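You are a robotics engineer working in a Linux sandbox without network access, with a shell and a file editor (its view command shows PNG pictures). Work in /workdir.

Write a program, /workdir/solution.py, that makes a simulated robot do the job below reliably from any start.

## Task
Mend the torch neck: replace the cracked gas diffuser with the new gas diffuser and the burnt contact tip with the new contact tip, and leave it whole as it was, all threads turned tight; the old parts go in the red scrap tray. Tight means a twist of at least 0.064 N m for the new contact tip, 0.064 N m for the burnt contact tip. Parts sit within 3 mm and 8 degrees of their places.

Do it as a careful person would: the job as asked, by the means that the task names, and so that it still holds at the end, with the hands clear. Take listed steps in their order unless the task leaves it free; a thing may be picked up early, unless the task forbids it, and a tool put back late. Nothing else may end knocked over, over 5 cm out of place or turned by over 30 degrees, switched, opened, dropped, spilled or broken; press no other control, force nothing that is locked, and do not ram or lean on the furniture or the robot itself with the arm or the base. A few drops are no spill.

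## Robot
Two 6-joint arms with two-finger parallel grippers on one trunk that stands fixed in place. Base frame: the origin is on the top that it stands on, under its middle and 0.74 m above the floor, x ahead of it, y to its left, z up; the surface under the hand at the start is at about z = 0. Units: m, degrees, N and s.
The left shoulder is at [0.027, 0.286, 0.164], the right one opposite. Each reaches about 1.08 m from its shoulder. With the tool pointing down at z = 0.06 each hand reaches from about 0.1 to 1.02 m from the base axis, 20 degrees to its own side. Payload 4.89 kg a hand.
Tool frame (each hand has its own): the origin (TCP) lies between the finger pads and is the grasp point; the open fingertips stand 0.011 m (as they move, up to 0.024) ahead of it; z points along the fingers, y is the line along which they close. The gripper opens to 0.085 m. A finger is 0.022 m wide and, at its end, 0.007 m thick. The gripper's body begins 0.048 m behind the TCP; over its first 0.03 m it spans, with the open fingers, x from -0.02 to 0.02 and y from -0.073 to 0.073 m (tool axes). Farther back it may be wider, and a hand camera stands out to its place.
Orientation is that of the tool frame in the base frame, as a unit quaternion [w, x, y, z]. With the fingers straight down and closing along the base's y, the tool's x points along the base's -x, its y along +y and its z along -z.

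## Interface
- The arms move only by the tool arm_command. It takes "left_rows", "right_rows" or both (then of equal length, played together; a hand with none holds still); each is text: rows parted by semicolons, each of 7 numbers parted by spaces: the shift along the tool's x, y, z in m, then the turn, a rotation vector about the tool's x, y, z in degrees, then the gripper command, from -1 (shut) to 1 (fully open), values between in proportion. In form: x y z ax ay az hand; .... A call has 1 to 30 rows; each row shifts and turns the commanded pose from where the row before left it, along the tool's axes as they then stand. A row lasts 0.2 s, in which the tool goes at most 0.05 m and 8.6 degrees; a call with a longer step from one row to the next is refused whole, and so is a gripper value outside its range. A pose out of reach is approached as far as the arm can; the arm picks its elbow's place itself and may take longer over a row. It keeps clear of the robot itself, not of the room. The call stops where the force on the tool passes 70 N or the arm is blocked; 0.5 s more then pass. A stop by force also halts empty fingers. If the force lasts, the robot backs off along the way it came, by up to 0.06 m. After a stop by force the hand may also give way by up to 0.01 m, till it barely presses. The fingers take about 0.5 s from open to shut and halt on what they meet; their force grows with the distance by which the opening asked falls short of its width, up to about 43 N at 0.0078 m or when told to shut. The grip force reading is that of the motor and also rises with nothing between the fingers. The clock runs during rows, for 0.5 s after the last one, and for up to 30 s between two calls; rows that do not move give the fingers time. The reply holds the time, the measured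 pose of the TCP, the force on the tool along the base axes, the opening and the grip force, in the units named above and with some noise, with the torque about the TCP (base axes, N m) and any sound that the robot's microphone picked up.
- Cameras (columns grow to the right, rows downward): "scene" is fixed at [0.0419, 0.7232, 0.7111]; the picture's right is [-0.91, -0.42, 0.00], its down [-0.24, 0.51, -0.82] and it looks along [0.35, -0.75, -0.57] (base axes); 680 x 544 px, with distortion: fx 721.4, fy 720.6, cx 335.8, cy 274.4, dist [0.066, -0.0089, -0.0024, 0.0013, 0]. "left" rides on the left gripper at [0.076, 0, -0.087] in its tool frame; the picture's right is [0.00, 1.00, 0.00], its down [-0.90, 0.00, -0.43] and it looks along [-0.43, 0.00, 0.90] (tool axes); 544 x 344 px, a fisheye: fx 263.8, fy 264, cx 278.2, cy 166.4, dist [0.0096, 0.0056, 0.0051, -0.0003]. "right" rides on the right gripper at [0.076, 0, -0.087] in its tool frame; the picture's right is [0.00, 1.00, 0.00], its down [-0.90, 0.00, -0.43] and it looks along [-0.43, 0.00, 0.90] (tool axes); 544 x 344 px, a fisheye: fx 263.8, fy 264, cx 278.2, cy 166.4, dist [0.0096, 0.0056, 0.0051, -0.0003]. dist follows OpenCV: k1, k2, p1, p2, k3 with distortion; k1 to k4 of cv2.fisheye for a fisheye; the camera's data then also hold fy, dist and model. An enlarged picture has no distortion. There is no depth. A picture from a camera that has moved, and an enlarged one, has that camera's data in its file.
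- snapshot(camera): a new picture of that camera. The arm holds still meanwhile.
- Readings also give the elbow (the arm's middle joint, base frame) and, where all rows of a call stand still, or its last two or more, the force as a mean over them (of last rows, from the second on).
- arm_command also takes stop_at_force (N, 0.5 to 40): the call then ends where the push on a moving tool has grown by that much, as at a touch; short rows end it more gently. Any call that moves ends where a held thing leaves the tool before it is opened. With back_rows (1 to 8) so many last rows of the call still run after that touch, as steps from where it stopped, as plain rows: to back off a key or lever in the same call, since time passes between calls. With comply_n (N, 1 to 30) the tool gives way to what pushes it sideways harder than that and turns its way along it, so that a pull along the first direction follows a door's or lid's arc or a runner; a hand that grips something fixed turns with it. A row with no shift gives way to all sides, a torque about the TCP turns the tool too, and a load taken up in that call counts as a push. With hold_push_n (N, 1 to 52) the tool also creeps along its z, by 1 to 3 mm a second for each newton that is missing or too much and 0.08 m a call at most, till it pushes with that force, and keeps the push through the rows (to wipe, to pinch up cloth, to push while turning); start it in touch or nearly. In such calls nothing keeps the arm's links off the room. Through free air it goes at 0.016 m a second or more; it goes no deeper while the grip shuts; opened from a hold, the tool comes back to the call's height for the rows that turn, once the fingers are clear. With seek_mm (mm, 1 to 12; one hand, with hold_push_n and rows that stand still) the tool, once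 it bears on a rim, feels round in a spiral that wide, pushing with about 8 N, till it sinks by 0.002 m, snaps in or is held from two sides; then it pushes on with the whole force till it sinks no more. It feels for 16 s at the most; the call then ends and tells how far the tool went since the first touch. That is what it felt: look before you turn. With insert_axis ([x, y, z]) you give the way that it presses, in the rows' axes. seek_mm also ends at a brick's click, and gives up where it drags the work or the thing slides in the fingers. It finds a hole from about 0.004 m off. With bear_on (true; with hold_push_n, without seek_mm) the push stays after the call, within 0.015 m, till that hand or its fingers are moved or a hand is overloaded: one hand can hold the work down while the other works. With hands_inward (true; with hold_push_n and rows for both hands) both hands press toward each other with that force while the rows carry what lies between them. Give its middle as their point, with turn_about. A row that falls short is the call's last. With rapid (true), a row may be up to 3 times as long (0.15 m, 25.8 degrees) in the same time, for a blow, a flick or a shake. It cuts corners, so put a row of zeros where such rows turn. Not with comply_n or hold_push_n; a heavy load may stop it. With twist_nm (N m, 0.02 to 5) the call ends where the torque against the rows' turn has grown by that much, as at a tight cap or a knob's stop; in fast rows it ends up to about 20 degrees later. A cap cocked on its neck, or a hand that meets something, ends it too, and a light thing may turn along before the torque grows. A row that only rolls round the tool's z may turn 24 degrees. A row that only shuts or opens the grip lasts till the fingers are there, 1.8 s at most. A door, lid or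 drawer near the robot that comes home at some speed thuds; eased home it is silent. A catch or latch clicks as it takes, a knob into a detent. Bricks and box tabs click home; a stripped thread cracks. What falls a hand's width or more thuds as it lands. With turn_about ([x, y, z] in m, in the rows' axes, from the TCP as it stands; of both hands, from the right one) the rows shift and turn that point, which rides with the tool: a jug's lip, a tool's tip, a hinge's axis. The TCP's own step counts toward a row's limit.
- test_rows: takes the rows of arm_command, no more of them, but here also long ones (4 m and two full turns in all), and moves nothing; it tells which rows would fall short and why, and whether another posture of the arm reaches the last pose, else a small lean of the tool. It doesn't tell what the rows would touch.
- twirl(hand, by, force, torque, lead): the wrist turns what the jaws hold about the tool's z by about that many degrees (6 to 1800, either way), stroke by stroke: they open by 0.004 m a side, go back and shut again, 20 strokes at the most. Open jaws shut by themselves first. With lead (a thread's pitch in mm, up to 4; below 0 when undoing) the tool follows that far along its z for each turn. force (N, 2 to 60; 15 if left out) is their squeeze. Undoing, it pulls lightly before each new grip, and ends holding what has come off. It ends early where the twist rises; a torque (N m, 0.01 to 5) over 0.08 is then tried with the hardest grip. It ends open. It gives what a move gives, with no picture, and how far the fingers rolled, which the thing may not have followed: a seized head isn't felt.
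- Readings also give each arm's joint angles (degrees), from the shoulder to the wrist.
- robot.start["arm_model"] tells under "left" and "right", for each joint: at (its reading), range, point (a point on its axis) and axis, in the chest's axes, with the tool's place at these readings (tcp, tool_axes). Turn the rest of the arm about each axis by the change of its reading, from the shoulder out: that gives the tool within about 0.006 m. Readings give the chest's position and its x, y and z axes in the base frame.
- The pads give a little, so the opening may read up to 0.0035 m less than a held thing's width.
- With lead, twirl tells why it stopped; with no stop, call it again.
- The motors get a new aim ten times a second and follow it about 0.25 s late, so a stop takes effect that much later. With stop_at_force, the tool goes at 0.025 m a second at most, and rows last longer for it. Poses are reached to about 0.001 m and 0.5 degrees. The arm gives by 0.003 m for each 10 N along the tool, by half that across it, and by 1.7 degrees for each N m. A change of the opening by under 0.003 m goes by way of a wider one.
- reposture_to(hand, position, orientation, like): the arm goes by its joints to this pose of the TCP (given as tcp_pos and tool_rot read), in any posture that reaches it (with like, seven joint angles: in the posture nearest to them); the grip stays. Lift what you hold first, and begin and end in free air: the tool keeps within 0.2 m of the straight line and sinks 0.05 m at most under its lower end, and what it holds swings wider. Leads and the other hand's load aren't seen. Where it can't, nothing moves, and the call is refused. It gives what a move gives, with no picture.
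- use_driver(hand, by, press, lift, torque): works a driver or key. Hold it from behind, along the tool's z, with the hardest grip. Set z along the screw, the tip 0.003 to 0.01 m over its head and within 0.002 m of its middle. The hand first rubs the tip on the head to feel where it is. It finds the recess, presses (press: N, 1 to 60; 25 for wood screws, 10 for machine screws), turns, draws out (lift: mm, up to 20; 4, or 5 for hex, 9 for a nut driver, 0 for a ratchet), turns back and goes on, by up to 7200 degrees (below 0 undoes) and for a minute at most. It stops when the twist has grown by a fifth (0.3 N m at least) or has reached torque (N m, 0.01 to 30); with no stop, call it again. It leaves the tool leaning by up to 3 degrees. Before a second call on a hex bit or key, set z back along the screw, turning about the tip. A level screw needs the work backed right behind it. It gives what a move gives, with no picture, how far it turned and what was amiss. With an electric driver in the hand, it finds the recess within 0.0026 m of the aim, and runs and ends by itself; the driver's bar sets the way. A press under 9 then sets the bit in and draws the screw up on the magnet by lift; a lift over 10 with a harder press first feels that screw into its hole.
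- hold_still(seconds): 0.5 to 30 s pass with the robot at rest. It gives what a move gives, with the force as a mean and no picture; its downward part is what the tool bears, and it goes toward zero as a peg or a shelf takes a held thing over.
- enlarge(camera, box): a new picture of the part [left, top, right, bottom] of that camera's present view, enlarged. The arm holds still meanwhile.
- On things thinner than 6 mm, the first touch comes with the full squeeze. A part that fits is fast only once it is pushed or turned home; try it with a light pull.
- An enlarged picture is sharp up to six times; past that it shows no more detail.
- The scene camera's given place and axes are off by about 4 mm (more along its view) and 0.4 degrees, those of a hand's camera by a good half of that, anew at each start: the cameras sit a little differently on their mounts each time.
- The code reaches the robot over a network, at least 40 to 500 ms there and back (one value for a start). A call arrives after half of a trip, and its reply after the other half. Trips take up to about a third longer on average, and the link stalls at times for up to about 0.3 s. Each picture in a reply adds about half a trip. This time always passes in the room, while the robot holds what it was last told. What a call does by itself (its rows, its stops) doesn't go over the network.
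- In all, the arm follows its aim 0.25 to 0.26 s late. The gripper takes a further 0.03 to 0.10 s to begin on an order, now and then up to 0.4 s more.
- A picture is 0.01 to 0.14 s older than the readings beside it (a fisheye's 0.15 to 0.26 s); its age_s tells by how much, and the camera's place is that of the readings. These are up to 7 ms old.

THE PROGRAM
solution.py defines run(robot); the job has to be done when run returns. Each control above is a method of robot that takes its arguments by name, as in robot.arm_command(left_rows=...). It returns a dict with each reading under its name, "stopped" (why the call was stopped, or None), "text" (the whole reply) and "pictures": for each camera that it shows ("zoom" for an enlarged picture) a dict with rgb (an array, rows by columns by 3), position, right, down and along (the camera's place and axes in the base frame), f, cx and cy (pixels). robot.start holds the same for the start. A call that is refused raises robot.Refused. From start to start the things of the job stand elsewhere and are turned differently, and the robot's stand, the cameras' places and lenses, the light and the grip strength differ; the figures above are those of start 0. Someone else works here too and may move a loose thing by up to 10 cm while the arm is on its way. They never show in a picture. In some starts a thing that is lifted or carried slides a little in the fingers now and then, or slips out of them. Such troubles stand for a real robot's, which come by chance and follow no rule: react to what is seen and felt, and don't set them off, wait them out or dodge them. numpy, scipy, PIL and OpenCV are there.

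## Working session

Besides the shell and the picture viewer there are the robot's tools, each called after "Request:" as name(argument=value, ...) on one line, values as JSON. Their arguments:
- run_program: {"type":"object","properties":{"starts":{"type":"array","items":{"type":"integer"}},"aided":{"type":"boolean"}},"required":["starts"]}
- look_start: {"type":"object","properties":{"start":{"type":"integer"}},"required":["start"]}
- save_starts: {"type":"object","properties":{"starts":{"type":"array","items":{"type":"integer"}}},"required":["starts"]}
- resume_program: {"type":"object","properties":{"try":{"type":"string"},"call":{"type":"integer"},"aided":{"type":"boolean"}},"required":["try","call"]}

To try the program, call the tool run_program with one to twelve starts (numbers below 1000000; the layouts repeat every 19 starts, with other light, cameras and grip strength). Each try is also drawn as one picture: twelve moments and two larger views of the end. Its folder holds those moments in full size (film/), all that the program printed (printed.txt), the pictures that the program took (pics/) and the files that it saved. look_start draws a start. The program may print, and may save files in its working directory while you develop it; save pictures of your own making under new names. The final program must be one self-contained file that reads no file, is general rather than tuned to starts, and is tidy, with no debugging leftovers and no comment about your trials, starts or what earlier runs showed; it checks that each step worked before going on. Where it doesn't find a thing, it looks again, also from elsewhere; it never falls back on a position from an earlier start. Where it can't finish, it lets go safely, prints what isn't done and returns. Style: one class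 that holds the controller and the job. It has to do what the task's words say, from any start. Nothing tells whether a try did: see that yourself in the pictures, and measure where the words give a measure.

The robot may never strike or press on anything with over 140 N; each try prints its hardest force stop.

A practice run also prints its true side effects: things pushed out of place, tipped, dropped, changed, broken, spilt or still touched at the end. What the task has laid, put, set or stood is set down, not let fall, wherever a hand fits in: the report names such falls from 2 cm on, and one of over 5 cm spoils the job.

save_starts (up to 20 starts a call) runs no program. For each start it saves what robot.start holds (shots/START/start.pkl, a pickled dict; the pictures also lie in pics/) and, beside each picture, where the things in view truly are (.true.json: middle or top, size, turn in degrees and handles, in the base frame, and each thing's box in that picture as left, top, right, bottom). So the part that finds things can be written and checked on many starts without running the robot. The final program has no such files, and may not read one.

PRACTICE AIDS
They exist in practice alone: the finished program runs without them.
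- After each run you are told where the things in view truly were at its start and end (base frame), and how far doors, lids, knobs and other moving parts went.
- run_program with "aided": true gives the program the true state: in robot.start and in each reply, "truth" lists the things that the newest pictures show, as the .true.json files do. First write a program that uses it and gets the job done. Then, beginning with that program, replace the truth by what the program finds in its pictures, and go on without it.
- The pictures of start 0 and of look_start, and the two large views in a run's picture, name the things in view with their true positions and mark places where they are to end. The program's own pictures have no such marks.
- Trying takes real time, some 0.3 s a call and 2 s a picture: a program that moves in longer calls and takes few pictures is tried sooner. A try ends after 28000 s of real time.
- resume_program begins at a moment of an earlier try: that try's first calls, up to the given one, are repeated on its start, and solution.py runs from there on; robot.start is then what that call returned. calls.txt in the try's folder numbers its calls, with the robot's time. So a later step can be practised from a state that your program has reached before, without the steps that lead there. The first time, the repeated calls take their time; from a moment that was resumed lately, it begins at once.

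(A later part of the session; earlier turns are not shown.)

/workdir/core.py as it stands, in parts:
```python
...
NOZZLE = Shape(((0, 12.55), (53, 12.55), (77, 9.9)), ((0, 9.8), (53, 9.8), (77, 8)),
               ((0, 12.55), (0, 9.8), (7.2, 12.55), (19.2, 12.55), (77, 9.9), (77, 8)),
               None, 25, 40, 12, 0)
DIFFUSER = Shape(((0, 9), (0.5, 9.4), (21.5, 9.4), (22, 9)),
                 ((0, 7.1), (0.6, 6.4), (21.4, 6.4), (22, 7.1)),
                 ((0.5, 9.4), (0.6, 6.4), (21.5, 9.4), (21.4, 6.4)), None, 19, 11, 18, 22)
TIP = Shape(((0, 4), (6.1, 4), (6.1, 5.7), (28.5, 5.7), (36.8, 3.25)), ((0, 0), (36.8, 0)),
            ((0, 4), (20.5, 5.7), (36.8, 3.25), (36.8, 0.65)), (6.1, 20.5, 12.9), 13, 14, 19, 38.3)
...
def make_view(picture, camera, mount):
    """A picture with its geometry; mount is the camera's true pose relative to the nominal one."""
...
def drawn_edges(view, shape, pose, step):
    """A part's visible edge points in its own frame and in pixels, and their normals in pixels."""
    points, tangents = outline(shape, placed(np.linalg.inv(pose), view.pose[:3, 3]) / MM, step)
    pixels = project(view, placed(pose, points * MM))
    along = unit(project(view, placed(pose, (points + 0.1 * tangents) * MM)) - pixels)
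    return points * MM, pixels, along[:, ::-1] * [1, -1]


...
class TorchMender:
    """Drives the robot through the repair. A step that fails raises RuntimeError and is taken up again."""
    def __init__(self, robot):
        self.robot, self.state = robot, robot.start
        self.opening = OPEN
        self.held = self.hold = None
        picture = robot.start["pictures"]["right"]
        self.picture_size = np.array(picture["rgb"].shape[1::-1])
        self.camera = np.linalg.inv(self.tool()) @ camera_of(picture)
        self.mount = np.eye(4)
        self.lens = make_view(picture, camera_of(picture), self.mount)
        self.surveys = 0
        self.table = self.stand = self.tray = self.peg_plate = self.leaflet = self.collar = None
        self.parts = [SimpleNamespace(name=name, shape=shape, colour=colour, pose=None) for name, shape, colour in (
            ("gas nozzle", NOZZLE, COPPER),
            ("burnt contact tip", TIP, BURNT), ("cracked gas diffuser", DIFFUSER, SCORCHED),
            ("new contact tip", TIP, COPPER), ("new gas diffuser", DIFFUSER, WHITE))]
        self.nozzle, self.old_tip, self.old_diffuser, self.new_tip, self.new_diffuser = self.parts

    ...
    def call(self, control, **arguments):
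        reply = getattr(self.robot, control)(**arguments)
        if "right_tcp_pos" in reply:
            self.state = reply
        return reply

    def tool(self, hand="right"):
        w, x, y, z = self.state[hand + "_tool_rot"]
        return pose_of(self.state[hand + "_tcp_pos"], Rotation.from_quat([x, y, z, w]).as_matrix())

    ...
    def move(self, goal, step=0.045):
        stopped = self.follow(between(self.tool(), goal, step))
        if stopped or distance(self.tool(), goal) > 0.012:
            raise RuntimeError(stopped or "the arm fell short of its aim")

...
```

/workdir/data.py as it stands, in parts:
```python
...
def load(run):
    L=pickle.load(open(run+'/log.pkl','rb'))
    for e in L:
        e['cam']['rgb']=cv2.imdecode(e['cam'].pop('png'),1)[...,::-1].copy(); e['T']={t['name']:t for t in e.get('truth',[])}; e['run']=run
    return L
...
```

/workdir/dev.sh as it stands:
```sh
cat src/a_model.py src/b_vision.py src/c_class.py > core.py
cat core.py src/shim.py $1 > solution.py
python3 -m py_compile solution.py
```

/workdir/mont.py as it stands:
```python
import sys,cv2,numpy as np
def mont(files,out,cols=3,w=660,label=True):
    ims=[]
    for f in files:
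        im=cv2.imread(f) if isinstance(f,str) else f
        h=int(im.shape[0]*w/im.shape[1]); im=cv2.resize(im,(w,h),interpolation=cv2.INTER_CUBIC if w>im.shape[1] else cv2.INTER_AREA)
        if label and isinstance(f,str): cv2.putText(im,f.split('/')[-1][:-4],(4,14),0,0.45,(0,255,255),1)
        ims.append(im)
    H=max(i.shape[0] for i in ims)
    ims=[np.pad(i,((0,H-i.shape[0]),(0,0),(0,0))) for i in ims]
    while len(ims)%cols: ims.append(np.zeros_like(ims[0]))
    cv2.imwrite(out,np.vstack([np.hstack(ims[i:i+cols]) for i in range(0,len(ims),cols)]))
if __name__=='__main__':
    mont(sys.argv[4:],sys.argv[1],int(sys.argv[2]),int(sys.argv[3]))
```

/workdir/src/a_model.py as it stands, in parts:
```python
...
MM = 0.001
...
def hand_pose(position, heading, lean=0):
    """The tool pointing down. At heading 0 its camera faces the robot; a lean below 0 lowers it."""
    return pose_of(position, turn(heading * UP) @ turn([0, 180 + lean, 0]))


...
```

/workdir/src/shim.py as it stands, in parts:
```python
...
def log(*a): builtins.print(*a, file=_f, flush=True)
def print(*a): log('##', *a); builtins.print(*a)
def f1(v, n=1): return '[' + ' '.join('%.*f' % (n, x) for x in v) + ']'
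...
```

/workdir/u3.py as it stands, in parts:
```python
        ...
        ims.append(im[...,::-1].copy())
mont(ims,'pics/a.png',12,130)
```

```bash
cd /workdir && grep -l "dither" runs/*/out.txt | xargs tail -n 4; sed -n 1,30p runs/014_start101/out.txt | cut -c1-170; head -30 runs/021_start190/calls.txt; python3 - <<'E'
import pickle
s=pickle.load(open('shots/0/start.pkl','rb'))
print(s['text'][:1500])
E
```

```text
one mean [0.57 0.34 0.49 0.57 0.49 0.67] best so far [0.57 0.32 0.32 0.32 0.31 0.31]
slow mean [0.58 0.36 0.37 0.34 0.33 0.40] best so far [0.58 0.31 0.25 0.20 0.20 0.20]
pad mean [0.52 0.52 0.48 0.44 0.56 0.39] best so far [0.52 0.46 0.42 0.37 0.37 0.33]
dither mean [0.72 0.54 0.47 0.63 0.51 0.49] best so far [0.72 0.48 0.32 0.29 0.27 0.24]
0 start r 400.0 [275.4 0.2 183.1] err [0.0 0.0 0.0] [0.0 0.0 0.0] yaw 57 F [0.3 0.1 0.6] T [-0.02 0.00 -0.04] w 0.0197 0.1 the twist at the wrist rose to the torque asked
      ['fingers rolled: 414.0', 'strokes: 5', 'stopped: the twist at the wrist rose to the torque asked for']
      T new contact tip [0.275, 0.0, 0.169] yaw 61.0 tilt 0 [0.151, 0.188]
1 grip r 401.2 [275.4 0.2 183.2] err [0.0 0.0 0.1] [-0.1 -0.1 0.1] yaw 57 F [0.1 0.1 0.4] T [-0.02 0.00 0.05] w 0.0126 41.8 
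2 roll r 403.8 [275.4 0.2 183.2] err [0.0 0.0 0.1] [-0.1 -0.1 0.1] yaw 57 F [0.3 -0.6 1.1] T [0.01 -0.01 0.26] w 0.0126 41.3 
      T new contact tip [0.275, 0.0, 0.169] yaw 60.0 tilt 0 [0.151, 0.188]
3 roll r 406.4 [275.4 0.2 183.2] err [0.0 0.0 0.1] [-0.0 -0.0 -0.4] yaw 57 F [-0.4 0.5 0.7] T [-0.01 -0.02 0.33] w 0.0126 41.9 
4 roll r 409.0 [275.4 0.3 183.2] err [0.0 0.1 0.1] [-0.0 -0.2 -0.8] yaw 57 F [0.7 -0.1 0.3] T [0.00 0.00 0.34] w 0.0132 41.9 
5 roll r 411.6 [275.4 0.3 183.2] err [0.0 0.1 0.1] [-0.1 -0.2 -1.2] yaw 56 F [0.2 0.6 0.5] T [-0.01 -0.03 0.36] w 0.0132 42.1 
      T new contact tip [0.275, 0.0, 0.169] yaw 60.0 tilt 0 [0.151, 0.188]
6 roll r 414.2 [275.4 0.3 183.1] err [0.0 0.1 0.0] [0.0 -0.3 -1.8] yaw 56 F [0.5 -0.2 0.2] T [0.00 -0.04 0.31] w 0.0132 42.1 
7 roll r 416.9 [275.4 0.3 183.1] err [0.0 0.1 0.0] [-0.1 -0.3 -2.4] yaw 55 F [0.6 -0.1 0.4] T [0.00 -0.07 0.34] w 0.0132 41.7 
8 roll r 419.5 [275.4 0.3 183.1] err [0.0 0.1 0.0] [0.1 -0.2 -3.0] yaw 54 F [0.1 0.0 0.4] T [-0.02 -0.10 0.36] w 0.0132 41.8 
      T new contact tip [0.275, 0.0, 0.169] yaw 60.0 tilt 0 [0.151, 0.188]
9 roll r 422.1 [275.3 0.3 183.1] err [-0.1 0.1 0.0] [0.1 -0.4 -3.3] yaw 54 F [0.2 -0.8 0.2] T [-0.02 -0.08 0.37] w 0.0132 41.7 
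10 roll r 424.7 [275.5 0.2 183.1] err [0.1 0.0 0.0] [0.2 -0.2 -3.8] yaw 54 F [-0.1 0.4 -0.4] T [-0.10 -0.08 0.34] w 0.0132 41.9 
11 roll r 427.3 [275.5 0.3 183.1] err [0.1 0.1 0.0] [0.1 -0.2 -4.2] yaw 53 F [-0.7 -0.2 0.6] T [-0.04 -0.03 0.32] w 0.0132 41.8 
      T new contact tip [0.275, 0.0, 0.169] yaw 60.0 tilt 0 [0.151, 0.188]
12 roll r 429.9 [275.5 0.3 183.1] err [0.1 0.1 0.0] [0.1 -0.2 -4.7] yaw 53 F [0.4 0.5 -0.2] T [0.00 -0.01 0.33] w 0.0135 41.9 
13 roll r 432.5 [275.5 0.3 183.1] err [0.1 0.1 0.0] [0.1 -0.2 -5.3] yaw 52 F [0.7 0.9 -0.5] T [-0.01 -0.02 0.34] w 0.0135 41.7 
14 roll r 435.1 [275.5 0.3 183.1] err [0.1 0.1 0.0] [0.2 -0.3 -5.8] yaw 52 F [0.6 -0.8 0.9] T [0.02 -0.04 0.32] w 0.0135 41.8 
      T new contact tip [0.275, 0.0, 0.169] yaw 60.0 tilt 0 [0.151, 0.188]
15 roll r 437.7 [275.5 0.4 183.1] err [0.1 0.2 0.0] [-0.1 -0.2 -6.5] yaw 51 F [0.3 0.2 -0.4] T [-0.01 0.01 0.30] w 0.0135 41.9 
16 roll r 440.3 [275.5 0.4 183.1] err [0.1 0.2 0.0] [-0.1 -0.2 -9.6] yaw 48 F [0.2 -0.3 0.6] T [-0.01 -0.03 0.26] w 0.0141 41.9 
      T new contact tip [0.275, 0.0, 0.169] yaw 60.0 tilt 0 [0.151, 0.188]
17 roll r 442.9 [275.6 0.4 183.1] err [0.2 0.2 0.0] [-0.1 -0.2 -12.5] yaw 45 F [-0.1 0.5 0.3] T [0.00 -0.01 0.26] w 0.0141 41.4 
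18 roll r 445.5 [275.6 0.4 183.1] err [0.2 0.2 0.0] [-0.2 -0.2 -15.7] yaw 42 F [-0.1 0.4 0.2] T [0.04 0.02 0.26] w 0.0147 41.6 
19 roll r 448.1 [275.6 0.4 183.0] err [0.2 0.2 -0.1] [-0.2 -0.2 -18.7] yaw 39 F [0.2 0.2 0.5] T [0.01 -0.01 0.20] w 0.0147 41.3 
      T new contact tip [0.275, 0.0, 0.169] yaw 60.0 tilt 0 [0.151, 0.188]
20 roll r 450.7 [275.7 0.4 183.0] err [0.3 0.2 -0.1] [-0.1 -0.2 -21.7] yaw 36 F [-0.5 -0.2 -0.6] T [0.00 -0.01 0.15] w 0.0147 41.6 
1 1.2 s arm_command
2 7.7 s arm_command
3 7.8 s test_rows
4 9.8 s arm_command
5 10.9 s hold_still
6 11.1 s snapshot
7 11.3 s test_rows
8 14.4 s arm_command
9 15.5 s hold_still
10 15.6 s snapshot
11 15.8 s test_rows
12 18.9 s arm_command
13 20.0 s hold_still
14 20.1 s snapshot
15 20.4 s test_rows
16 23.4 s arm_command
17 24.5 s hold_still
18 24.7 s snapshot
19 26.8 s test_rows
20 28.5 s arm_command
21 29.6 s hold_still
22 29.7 s enlarge
23 30.3 s test_rows
24 32.4 s arm_command
25 33.5 s hold_still
26 33.7 s enlarge
27 34.2 s test_rows
28 37.6 s arm_command
29 38.8 s hold_still
30 38.9 s enlarge
time_s: 0.0
left_tcp_pos: [0.4352, 0.1896, 0.4387]
left_tool_rot: [0.0, 0.0, 1.0, 0.0]
left_force: [0.4, 0.5, -0.1]
left_wrist_torque: [-0.01, 0.0, -0.02]
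left_gripper_width: 0.0852
left_finger_force: 0.0
left_joint angles: [13.8, -8.2, 0.0, 84.0, 75.8, 90.0, 13.8]
left_elbow: [-0.0001, 0.4279, 0.5869]
right_tcp_pos: [0.4437, -0.1681, 0.4543]
right_tool_rot: [0.0, 0.0, 1.0, 0.0]
right_force: [-0.7, 0.0, -0.3]
right_wrist_torque: [0.02, 0.02, -0.03]
right_gripper_width: 0.0852
right_finger_force: 0.1
right_joint angles: [16.3, -5.0, 0.0, 78.9, 73.8, 90.0, 16.3]
right_elbow: [0.0201, -0.4244, 0.587]
chest position: [-0.0001, 0.0, 0.1639]
chest axes: [[1.0, -0.0002, 0.0], [0.0002, 1.0, 0.0], [0.0, 0.0, 1.0]]
```

```bash
cd /workdir && awk '/HOLD new gas diffuser True \[0.8/{p=1} p{print}' runs/021_start190/out.txt | grep -v "settle/move" | cut -c1-200 | sed 's/stopped in row \([0-9]*\) (right hand): the force on the tool changed by/STOP \1/' | head -90
```

```text
   HOLD new gas diffuser True [0.8 0.0 17.5] -> [1.5 -0.7 15.9] skew 0.4
559 931 fit_diffuser/lower_onto_torch/press [276.9 51.4 186.8] h50 l1 F [-0.7 0.4 0.9] Tz 0.03 w 18.4 foot 45.9 STOP 3 as much as was asked; th
560 933 fit_diffuser/lower_onto_torch/move [276.6 51.9 190.5] h50 l1 F [0.0 0.3 0.1] Tz -0.01 w 18.4 foot 49.6   
567 944 fit_diffuser/lower_onto_torch/press [277.0 52.5 186.9] h50 l0 F [0.1 -0.7 0.3] Tz 0.05 w 18.4 foot 46.0 STOP 4 as much as was asked; th
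568 945 fit_diffuser/lower_onto_torch/move [276.9 52.6 190.1] h50 l0 F [0.6 0.3 0.7] Tz 0.03 w 18.4 foot 49.2   
575 956 fit_diffuser/lower_onto_torch/press [276.3 52.3 186.9] h50 l1 F [-0.4 -0.2 0.9] Tz 0.00 w 18.4 foot 46.0 STOP 4 as much as was asked; t
576 958 fit_diffuser/lower_onto_torch/move [276.0 52.9 190.8] h50 l1 F [0.2 0.0 -0.1] Tz -0.01 w 18.4 foot 49.9   
583 971 fit_diffuser/lower_onto_torch/press [275.9 50.9 164.5] h50 l1 F [1.3 0.5 0.9] Tz 0.01 w 18.4 foot 23.6 STOP 15 as much as was asked; th
584 972 fit_diffuser/let_go/set_fingers [274.7 50.4 164.5] h50 l1 F [0.5 0.2 0.0] Tz 0.04 w 31.0    
585 973 fit_diffuser/let_go/move [275.4 51.3 197.2] h50 l0 F [-0.1 -0.2 0.0] Tz -0.01 w 31.0    
587 975 sight_on_torch/approach/move [263.7 29.2 199.3] h60 l25 F [-0.1 -0.8 0.6] Tz -0.01 w 31.0    
   MATCH 30 new gas diffuser OK sup [0.59 0.39] [275.6 50.0 146.9] tilt 0.0 tone [-0.02 0.04 0.18] err [0.6 0.0 0.9] tilt 0 0.1s
590 978 take/pick_up/set_fingers [263.7 28.4 199.3] h60 l25 F [0.8 -0.5 -0.1] Tz -0.01 w 27.6    
592 981 pick_up/approach/move [192.8 -12.7 75.2] h-4 l0 F [0.0 -0.4 0.3] Tz -0.01 w 27.6    
   MATCH 31 new contact tip OK sup [0.67 0.67 0.67 0.67] [193.4 -13.7 19.2] tilt 0.0 tone [0.45 -0.32 -0.51] err [1.4 0.3 0.2] tilt 0 0.4s
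601 995 pick_up/reach_round/press [193.5 -13.0 34.5] h-3 l0 F [-0.1 0.6 0.5] Tz -0.01 w 27.6    
605 1001 pick_up/grip/set_fingers [193.4 -13.5 33.4] h-4 l0 F [0.0 0.0 -0.4] Tz 0.01 w 12.9    
606 1002 take/pick_up/move [193.8 -13.7 36.0] h-4 l0 F [-0.4 0.2 -0.6] Tz -0.02 w 12.9 foot -110.5   
607 1004 take/pick_up/move [192.7 -14.5 61.9] h-4 l0 F [0.0 0.8 -0.4] Tz 0.02 w 12.9 foot -84.6   
609 1006 bring_over_torch/approach/move [193.5 -15.8 199.4] h-4 l0 F [0.5 0.2 -0.7] Tz -0.01 w 12.9 foot 52.9   
610 1012 bring_over_torch/approach/move [275.9 51.3 211.8] h210 l1 F [-0.1 -0.9 0.1] Tz -0.03 w 12.9 foot 65.3   
611 1012 bring_over_torch/approach/move [276.2 50.3 210.6] h211 l0 F [0.8 -0.8 -1.2] Tz 0.01 w 12.9 foot 64.1   
   MATCH 32 new contact tip OK sup [0.51 0.51 0.20 0.22] [277.6 50.7 195.9] tilt 0.3 tone [0.49 -0.40 -1.27] err [-0.4 -0.3 -0.1] tilt 0 0.4s
   HOLD new contact tip True [0.1 -0.0 14.2] -> [1.6 0.3 14.5] skew 0.5
620 1026 fit_tip/lower_onto_torch/press [273.6 49.1 189.1] h211 l0 F [-1.0 0.2 -0.7] Tz 0.03 w 12.5 foot 42.2 STOP 5 as much as was asked; the 
621 1032 fit_tip/start_thread [276.2 48.8 188.2] h-29 l1 F [-1.9 3.5 1.9] Tz -0.02 w 12.5 foot 41.3   
622 1035 fit_tip/start_thread [274.2 48.4 188.0] h-109 l0 F [-1.6 3.7 2.0] Tz 0.02 w 12.9 foot 41.1   
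623 1037 fit_tip/start_thread/press [274.2 48.4 188.0] h-109 l0 F [-0.5 0.4 0.0] Tz -0.02 w 12.3 foot 41.1 STOP 8 as much as was asked; the   
624 1038 fit_tip/let_go/set_fingers [274.2 48.4 188.0] h-109 l0 F [0.6 -0.8 0.7] Tz -0.03 w 25.0    
625 1040 fit_tip/let_go/move [274.3 47.3 229.4] h-109 l0 F [0.7 -0.1 0.2] Tz -0.03 w 25.0    
627 1041 fit_tip/approach/move [275.9 49.6 226.9] h-109 l1 F [0.5 0.0 0.0] Tz 0.01 w 25.0    
634 1053 fit_tip/reach_round/press [275.1 50.1 187.9] h-109 l0 F [1.8 0.4 -0.2] Tz 0.00 w 25.0    
640 1130 fit_tip/twirl [275.0 50.0 183.7] h-99 l1 F [-0.8 -0.7 1.2] Tz -0.01 w 19.3    1070.0
641 1152 fit_tip/twirl [275.0 50.1 183.8] h90 l0 F [-0.3 -0.3 0.1] Tz 0.01 w 19.7  the twist at the wrist rose to the torque asked for  41.0
642 1153 fit_tip/set_fingers [275.0 50.1 183.8] h90 l0 F [0.4 0.1 -0.9] Tz -0.04 w 27.1    
643 1154 fit_tip/move [274.4 49.2 228.5] h90 l0 F [-0.5 -0.3 0.0] Tz 0.00 w 27.1    
645 1156 sight_on_torch/approach/move [260.8 25.2 233.3] h60 l25 F [0.1 -0.4 -0.7] Tz 0.00 w 27.5    
   MATCH 33 new contact tip OK sup [0.59 0.59 0.58 0.59] [275.9 49.9 170.1] tilt 0.0 tone [0.47 -0.34 -0.59] err [0.9 -0.1 1.1] tilt 0 0.4s
648 1159 take/pick_up/set_fingers [260.9 25.3 233.2] h60 l25 F [-0.1 -0.6 -0.2] Tz -0.01 w 39.1    
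650 1162 pick_up/approach/move [341.5 -143.1 120.0] h60 l0 F [0.0 0.5 -0.3] Tz -0.03 w 39.1    
   MATCH 34 gas nozzle OK sup [0.66 0.11 0.10 0.10] [340.1 -140.7 39.4] tilt 0.0 tone [0.39 -0.26 -0.70] err [1.1 0.3 0.4] tilt 0 0.8s
659 1178 pick_up/reach_round/press [339.2 -140.2 53.5] h60 l0 F [1.3 -0.1 0.2] Tz -0.01 w 39.5    
666 1188 pick_up/grip/set_fingers [339.6 -140.8 52.2] h60 l0 F [0.4 0.6 0.3] Tz 0.01 w 24.8    
667 1189 take/pick_up/move [339.3 -140.8 56.2] h60 l0 F [0.1 -0.8 -0.9] Tz 0.00 w 24.8 foot -109.0   
668 1191 take/pick_up/move [340.7 -140.5 80.8] h60 l0 F [0.6 -0.1 -1.1] Tz 0.03 w 24.8 foot -84.4   
670 1193 bring_over_torch/approach/move [339.2 -140.9 278.2] h60 l0 F [0.3 -0.2 -0.6] Tz 0.03 w 24.8 foot 113.0   
671 1195 bring_over_torch/approach/move [275.6 49.0 281.3] h50 l0 F [0.3 0.7 -1.4] Tz 0.03 w 24.8 foot 116.1   
672 1196 bring_over_torch/approach/move [276.9 49.2 260.9] h50 l0 F [-1.1 -0.7 -1.6] Tz 0.01 w 24.8 foot 95.7   
   MATCH 35 gas nozzle OK sup [0.49 0.21 0.39 0.27] [277.7 49.7 248.6] tilt 0.2 tone [0.45 -0.29 -0.72] err [0.7 -0.3 1.6] tilt 0 0.5s
   HOLD gas nozzle True [-0.3 -0.0 12.8] -> [-0.9 -0.2 12.3] skew 0.2
681 1214 fit_nozzle/lower_onto_torch/press [274.2 49.0 185.4] h50 l0 F [0.3 -0.3 0.5] Tz 0.00 w 24.8 foot 20.6 STOP 30 as much as was asked; th
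682 1216 fit_nozzle/lower_onto_torch/move [274.5 48.7 188.5] h50 l0 F [0.0 0.3 0.1] Tz 0.00 w 24.8 foot 23.7   
684 1219 fit_nozzle/lower_onto_torch/press [275.9 50.2 185.5] h50 l0 F [-0.5 -0.5 -0.4] Tz 0.01 w 24.8 foot 20.7 STOP 4 as much as was asked; t
685 1220 fit_nozzle/lower_onto_torch/move [275.8 49.7 189.6] h50 l0 F [-0.7 -0.5 -1.6] Tz -0.04 w 24.8 foot 24.8   
692 1232 fit_nozzle/lower_onto_torch/press [274.8 50.7 185.3] h50 l0 F [0.0 0.7 -0.9] Tz -0.02 w 24.8 foot 20.5 STOP 5 as much as was asked; th
693 1233 fit_nozzle/lower_onto_torch/move [275.7 50.8 188.6] h50 l0 F [-0.3 -0.5 -2.2] Tz 0.03 w 24.8 foot 23.8   
698 1241 fit_nozzle/lower_onto_torch/press [274.1 49.1 185.5] h50 l0 F [2.0 1.9 -1.9] Tz 0.03 w 24.8 foot 20.7 STOP 3 as much as was asked; the
699 1242 fit_nozzle/lower_onto_torch/move [274.0 49.3 189.1] h50 l0 F [4.5 3.0 -2.9] Tz 0.00 w 24.8 foot 24.3   
706 1253 fit_nozzle/lower_onto_torch/press [274.3 48.3 185.5] h50 l0 F [-0.5 0.5 -0.6] Tz 0.02 w 24.8 foot 20.7 STOP 5 as much as was asked; th
707 1255 fit_nozzle/lower_onto_torch/move [274.5 49.7 188.8] h50 l0 F [0.0 0.3 -1.3] Tz -0.03 w 24.8 foot 24.0   
714 1266 fit_nozzle/lower_onto_torch/press [275.5 49.2 186.0] h50 l1 F [-4.2 2.8 1.0] Tz -0.03 w 24.8 foot 21.2 STOP 4 as much as was asked; th
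715 1267 fit_nozzle/lower_onto_torch/move [275.3 48.6 188.3] h50 l0 F [-4.5 11.3 -5.6] Tz 0.00 w 24.8 foot 23.5   
722 1278 fit_nozzle/lower_onto_torch/press [275.9 49.1 189.2] h50 l0 F [-0.8 1.6 -1.3] Tz 0.00 w 24.8 foot 24.4 STOP 3 as much as was asked; th
723 1280 fit_nozzle/lower_onto_torch/move [275.6 49.1 193.5] h50 l0 F [0.3 0.7 -1.8] Tz 0.02 w 24.8 foot 28.7   
730 1290 fit_nozzle/lower_onto_torch/press [276.5 50.9 191.8] h50 l0 F [0.3 0.5 -0.2] Tz 0.00 w 24.8 foot 27.0 STOP 2 as much as was asked; the
731 1292 fit_nozzle/lower_onto_torch/move [276.5 51.0 196.4] h50 l0 F [-0.5 1.3 -0.4] Tz 0.02 w 24.8 foot 31.6   
738 1304 fit_nozzle/lower_onto_torch/press [275.4 50.8 184.8] h50 l1 F [1.9 -1.0 -1.3] Tz -0.02 w 24.8 foot 20.1 STOP 8 as much as was asked; t
739 1305 fit_nozzle/lower_onto_torch/move [274.7 50.9 189.4] h50 l1 F [0.1 -0.8 -1.4] Tz 0.02 w 24.8 foot 24.7   
746 1316 fit_nozzle/lower_onto_torch/press [273.9 50.6 187.5] h50 l0 F [3.9 -3.3 -2.4] Tz 0.02 w 24.8 foot 22.7 STOP 2 as much as was asked; th
747 1317 fit_nozzle/lower_onto_torch/move [274.1 50.7 189.6] h50 l0 F [9.5 -3.9 -4.8] Tz 0.01 w 24.8 foot 24.8   
754 1328 fit_nozzle/lower_onto_torch/press [273.2 49.4 186.1] h50 l0 F [0.7 0.3 0.0] Tz -0.02 w 24.8 foot 21.3 STOP 4 as much as was asked; the
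755 1330 fit_nozzle/lower_onto_torch/move [273.0 49.5 189.8] h50 l0 F [0.9 0.6 -1.0] Tz 0.01 w 24.8 foot 25.0   
762 1341 fit_nozzle/lower_onto_torch/press [273.3 49.0 181.8] h50 l1 F [3.6 1.8 -0.1] Tz -0.02 w 24.8 foot 17.0 STOP 7 as much as was asked; th
763 1343 fit_nozzle/lower_onto_torch/move [273.3 49.0 183.7] h50 l0 F [6.3 4.0 -4.4] Tz 0.01 w 24.8 foot 18.9   
770 1354 fit_nozzle/lower_onto_torch/press [273.4 48.2 185.2] h50 l1 F [0.5 1.0 -1.9] Tz -0.01 w 24.8 foot 20.4 STOP 2 as much as was asked; th
771 1355 fit_nozzle/lower_onto_torch/move [273.3 47.9 189.4] h50 l0 F [0.4 0.7 -1.2] Tz 0.02 w 24.8 foot 24.6   
778 1366 fit_nozzle/lower_onto_torch/press [274.5 47.8 187.9] h50 l0 F [-0.7 0.9 -0.6] Tz 0.00 w 24.8 foot 23.1 STOP 2 as much as was asked; th
779 1367 fit_nozzle/lower_onto_torch/move [274.6 47.6 191.8] h50 l0 F [-1.6 3.3 -1.3] Tz -0.01 w 24.8 foot 27.0   
786 1378 fit_nozzle/lower_onto_torch/press [275.3 48.4 190.9] h50 l0 F [-0.6 1.1 -1.0] Tz 0.00 w 24.8 foot 26.1 STOP 2 as much as was asked; th
787 1379 fit_nozzle/lower_onto_torch/move [275.1 48.4 194.4] h50 l0 F [-0.8 -0.5 -0.9] Tz -0.02 w 24.8 foot 29.6   
794 1390 fit_nozzle/lower_onto_torch/press [276.1 49.6 193.8] h50 l0 F [-1.0 0.0 -1.1] Tz 0.01 w 24.8 foot 29.0 STOP 2 as much as was asked; th
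795 1391 fit_nozzle/lower_onto_torch/move [276.1 49.6 197.6] h50 l0 F [0.0 -0.4 -1.3] Tz -0.01 w 24.8 foot 32.8   
802 1402 fit_nozzle/lower_onto_torch/press [276.6 50.0 196.1] h50 l0 F [-0.5 1.2 -1.6] Tz 0.02 w 24.8 foot 31.3 STOP 2 as much as was asked; th
803 1404 fit_nozzle/lower_onto_torch/move [275.6 49.8 201.0] h50 l0 F [0.0 -0.6 -0.2] Tz 0.02 w 24.8 foot 36.2   
## Trouble: the gas nozzle doesn't go on
805 1409 back_away/press [276.5 50.0 260.5] h50 l0 F [-0.7 1.3 -0.3] Tz -0.01 w 24.8 foot 95.7   
807 1410 bring_over_torch/approach/move [274.7 49.4 259.7] h50 l0 F [-0.5 0.6 -1.7] Tz -0.02 w 24.8 foot 94.9   
   MATCH 36 gas nozzle OK sup [0.46 0.18 0.23 0.39] [276.0 49.5 248.8] tilt 3.4 tone [0.46 -0.30 -0.88] err [1.0 -0.5 2.8] tilt 2 0.4s
   HOLD gas nozzle True [-0.9 -0.2 12.3] -> [-0.9 -0.9 10.9] skew 3.5
813 1421 fit_nozzle/lower_onto_torch/press [274.6 49.8 209.2] h50 l3 F [-0.7 -0.6 0.4] Tz -0.01 w 24.8 foot 45.9 STOP 18 as much as was asked; 
```

```bash
cd /workdir && cat > src/x1.py <<'E'

def run(robot):
    s=TorchMender(robot); g=hand_pose([0.275,0.05,0.27],50)
    s.move(g)
    def rows(*rs): return ';'.join(' '.join('%.6f'%v for v in (0,0,z*MM,0,0,0,1)) for z in rs)
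    for name,rs,kw in (('1x6',[6],{}),('3x2',[2]*3,{}),('12x.5',[.5]*12,{}),('3x2 stop',[2]*3,dict(stop_at_force=4)),('3x2+0',[2]*3+[0]*5,{}),('ease',[3,1.5,.75,.4,.2,.1,.05],{}),('.3',[.3],{}),('0',[0],{})):
        P=[]; t0=time.time(); r0=s.state['time_s']
        for k in range(12):
            s.call('arm_command',right_rows=rows(*[z*(-1)**k for z in rs]),**kw); P.append(s.tool()[:3,3]-g[:3,3])
        P=np.array(P)*1000
        log(name,'real %.2f robot %.2f'%((time.time()-t0)/12,(s.state['time_s']-r0)/12),'sd',f1(P[:,:2].std(0),2),'\n   x',f1(P[:,0]),'\n   y',f1(P[:,1]),'\n   z',f1(P[:,2]))
    for ax in (0,1):
        P=[]
        for k in range(24):
            v=[0]*6+[1]; v[ax]=0.0002*(1 if k<12 else -1)
            s.call('arm_command',right_rows=' '.join('%.6f'%x for x in v)); P.append((np.linalg.inv(g)@s.tool())[:3,3]*1000)
        P=np.array(P); log('creep',ax,'\n   x',f1(P[:,0]),'\n   y',f1(P[:,1]),'\n   z',f1(P[:,2]))
    s.call('arm_command',right_rows=rows(10,10)); P=[]
    for k in range(8):
        P.append(s.tool()[:3,3]*1000); s.call('hold_still',seconds=0.5)
    log(np.array(P).T)
    log(s.state['text'])
E
sh dev.sh src/x1.py
```

```text
(no output)
```

Request:
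run_program(starts=[190], aided=true)

```text
start 190: the program ran to its end; ended at 201 s after 154 calls; force stops 0; side effects: none; picture: runs/022_start190/film.png
truly, at the start (base frame, m): new gas diffuser middle [0.372, 0.123, 0.011], turned 70.0 degrees; new contact tip middle [0.192, -0.014, 0.019], turned -63.0 degrees; gas nozzle middle [0.275, 0.05, 0.152], turned -90.0 degrees; burnt contact tip middle [0.275, 0.05, 0.169], turned -90.0 degrees; red scrap tray top [0.175, -0.141, 0.004], turned -63.0 degrees; leaflet middle [0.576, 0.067, 0.133], turned -107.0 degrees
truly, at the end (base frame, m): new gas diffuser middle [0.372, 0.123, 0.011], turned 70.0 degrees; new contact tip middle [0.192, -0.014, 0.019], turned -63.0 degrees; gas nozzle middle [0.275, 0.05, 0.152], turned -90.0 degrees; burnt contact tip middle [0.275, 0.05, 0.169], turned -90.0 degrees; red scrap tray top [0.175, -0.141, 0.004], turned -63.0 degrees; red scrap tray middle [0.175, -0.141, 0.013], turned -63.0 degrees; leaflet middle [0.576, 0.067, 0.133], turned -107.0 degrees
```

```bash
cd /workdir && cat runs/022_start190/out.txt | head -60
```

```text
1x6 real 0.86 robot 0.84 sd [0.51 0.52] 
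   x [1.0 1.1 -0.1 0.0 0.5 0.1 -0.5 -0.4 -0.5 0.0 -0.3 0.0] 
   y [-0.9 -0.8 -0.3 -0.1 -0.1 0.8 0.6 0.6 0.5 -0.2 -0.1 0.0] 
   z [-5.4 0.9 -5.6 0.1 -5.3 0.2 -5.8 0.4 -6.0 0.6 -5.8 -0.2]
3x2 real 1.14 robot 1.25 sd [0.45 0.31] 
   x [0.2 0.0 -0.1 -1.0 -1.0 0.3 0.0 0.3 -0.8 -0.5 -0.4 -0.3] 
   y [-1.0 -0.2 -0.4 -0.3 -0.4 0.0 0.0 0.2 0.0 -0.3 -0.6 -0.2] 
   z [-6.1 0.8 -5.5 1.0 -5.7 -0.4 -5.3 0.5 -5.2 1.0 -5.3 0.9]
12x.5 real 2.67 robot 3.03 sd [0.43 0.26] 
   x [-0.7 -0.3 0.0 0.0 0.2 -0.3 -0.4 0.8 -0.4 0.7 -0.2 0.0] 
   y [-0.4 0.0 0.4 0.2 0.4 0.2 -0.3 0.2 -0.1 0.3 0.2 0.4] 
   z [-5.1 0.2 -5.8 -0.1 -5.3 0.5 -5.9 0.4 -5.6 1.0 -5.6 0.7]
3x2 stop real 1.24 robot 1.23 sd [0.40 0.37] 
   x [-0.1 -0.5 0.4 0.4 0.2 -0.4 -0.6 0.4 0.0 0.6 -0.5 0.0] 
   y [0.3 -0.2 -0.8 -0.4 0.4 -0.3 -0.5 0.1 0.2 -0.7 -0.4 -0.1] 
   z [-5.3 1.3 -5.9 1.4 -5.6 0.0 -5.9 0.5 -5.5 0.3 -4.6 0.9]
3x2+0 real 1.91 robot 2.26 sd [0.31 0.45] 
   x [-0.4 -0.1 0.6 0.0 -0.2 0.0 0.0 0.0 0.2 0.4 -0.5 -0.4] 
   y [1.0 0.2 0.4 0.2 0.1 0.5 0.4 0.6 -0.4 -0.5 -0.4 -0.3] 
   z [-4.6 -0.2 -5.3 0.0 -5.9 0.5 -5.5 0.1 -5.7 0.0 -5.5 0.0]
ease real 1.71 robot 2.03 sd [0.23 0.53] 
   x [0.2 0.0 0.2 0.2 -0.5 0.2 0.0 0.5 0.0 0.2 0.0 0.1] 
   y [-0.5 1.1 0.1 1.0 -0.3 0.2 0.1 -0.2 0.6 0.9 0.9 0.7] 
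   z [-5.4 0.0 -6.2 0.4 -5.2 1.3 -6.1 0.7 -5.5 0.6 -5.5 0.9]
.3 real 0.81 robot 0.83 sd [0.03 0.00] 
   x [-0.3 -0.4 -0.4 -0.4 -0.4 -0.4 -0.4 -0.4 -0.4 -0.4 -0.4 -0.4] 
   y [0.0 0.0 0.0 0.0 0.0 0.0 0.0 0.0 0.0 0.0 0.0 0.0] 
   z [0.0 -0.1 0.0 0.0 0.0 0.0 0.0 0.0 0.0 0.0 0.0 0.0]
0 real 0.76 robot 0.85 sd [0.00 0.00] 
   x [-0.4 -0.4 -0.4 -0.4 -0.4 -0.4 -0.4 -0.4 -0.4 -0.4 -0.4 -0.4] 
   y [0.0 0.0 0.0 0.0 0.0 0.0 0.0 0.0 0.0 0.0 0.0 0.0] 
   z [0.0 0.0 0.0 0.0 0.0 0.0 0.0 0.0 0.0 0.0 0.0 0.0]
creep 0 
   x [0.3 0.3 0.3 0.3 0.3 0.3 0.3 1.4 1.4 1.4 1.4 3.0 2.2 1.9 1.9 1.9 0.7 0.7 0.7 0.7 0.7 0.7 0.7 -0.3] 
   y [0.3 0.3 0.3 0.3 0.3 0.3 0.3 -0.1 0.1 0.1 0.1 -0.2 0.9 -0.3 -0.2 -0.2 0.1 0.1 0.1 0.1 0.1 0.1 0.1 -0.5] 
   z [0.0 0.0 0.0 0.0 0.0 0.0 0.0 -0.1 -1.1 -1.1 -1.1 -0.9 -1.1 0.0 -0.1 0.0 0.0 0.0 0.0 0.0 0.0 0.0 0.0 -0.1]
creep 1 
   x [-0.8 -0.8 -0.8 -1.1 -0.3 -0.3 0.4 0.3 0.3 0.0 0.0 0.0 0.5 0.5 0.5 -0.4 -0.3 -0.3 0.3 0.2 0.2 0.2 0.2 0.1] 
   y [0.5 0.4 0.4 1.0 1.4 1.4 2.2 2.1 2.1 3.0 3.0 3.0 2.0 2.0 2.0 1.4 1.5 1.5 0.8 0.9 0.9 0.9 0.9 -0.8] 
   z [-0.2 -0.2 -0.2 -0.6 -0.6 -0.6 -0.5 -0.5 -0.5 -0.5 -0.5 -0.5 -0.4 -0.4 -0.4 -0.5 -0.5 -0.4 -0.4 -0.4 -0.4 -0.4 -0.4 -0.7]
[[275.  275.1 275.1 275.1 275.1 275.1 275.1 275.1]
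 [ 49.2  49.3  49.3  49.3  49.3  49.3  49.3  49.3]
 [249.8 249.9 249.9 249.9 249.9 249.9 249.9 249.9]]
time_s: 201.2
left_tcp_pos: [0.4416, 0.1746, 0.4544]
left_tool_rot: [0.0, 0.0, 1.0, 0.0]
left_force: [-0.5, -0.2, 0.5]
left_mean force: [0.12, -0.3, 0.07]
left_wrist_torque: [0.05, 0.01, 0.0]
left_gripper_width: 0.0854
left_finger_force: 0.0
left_joint angles: [15.6, -5.8, 0.0, 79.6, 73.8, 90.0, 15.6]
left_elbow: [0.0146, 0.4233, 0.587]
right_tcp_pos: [0.2751, 0.0493, 0.2499]
right_tool_rot: [0.001, -0.423, 0.906, 0.0]
right_force: [-0.1, -0.4, -0.1]
right_mean force: [-0.03, 0.26, 0.37]
right_wrist_torque: [0.01, 0.02, -0.03]
right_gripper_width: 0.0854
right_finger_force: 0.0
```

```bash
cd /workdir && cat > ov.py <<'E'
import sys,pickle,cv2,numpy as np
from core import *
from mont import mont
SH={'gas nozzle':NOZZLE,'new gas diffuser':DIFFUSER,'cracked gas diffuser':DIFFUSER,'new contact tip':TIP,'burnt contact tip':TIP}
def loadrun(run):
    L=pickle.load(open(run+'/log.pkl','rb'))
    for e in L:
        e['cam']['rgb']=cv2.imdecode(e['cam'].pop('png'),1)[...,::-1].copy(); e['T']={t['name']:t for t in e['truth']}
    return L
def view_of(e): return make_view(e['cam'],e['camera'],e['mount'])
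def overlay(e,fits=None,label=''):
    im=e['cam']['rgb'][...,::-1].copy(); v=view_of(e)
    for f in (e['fits'] if fits is None else fits):
        _,px,_=drawn_edges(v,SH[f[0]],f[1],1.2)
        for p in px: cv2.circle(im,(int(p[0]*16),int(p[1]*16)),16,(0,255,0) if f[3] else (0,0,255),-1,cv2.LINE_AA,4)
        label+=' %.2f'%f[2]
    cv2.putText(im,label+' '+e['tag'].split('/')[-2] if '/' in e['tag'] else label,(5,22),0,0.7,(0,255,255),2)
    return im
if __name__=='__main__':
    L=loadrun(sys.argv[1]); idx=[int(a) for a in sys.argv[4:]] or range(len(L))
    mont([overlay(L[i],label=str(i)) for i in idx],'pics/a.png',int(sys.argv[2]),int(sys.argv[3]))
E
python3 ov.py runs/021_start190 3 600 17 20 29 32 35 31
```

```text
(no output)
```

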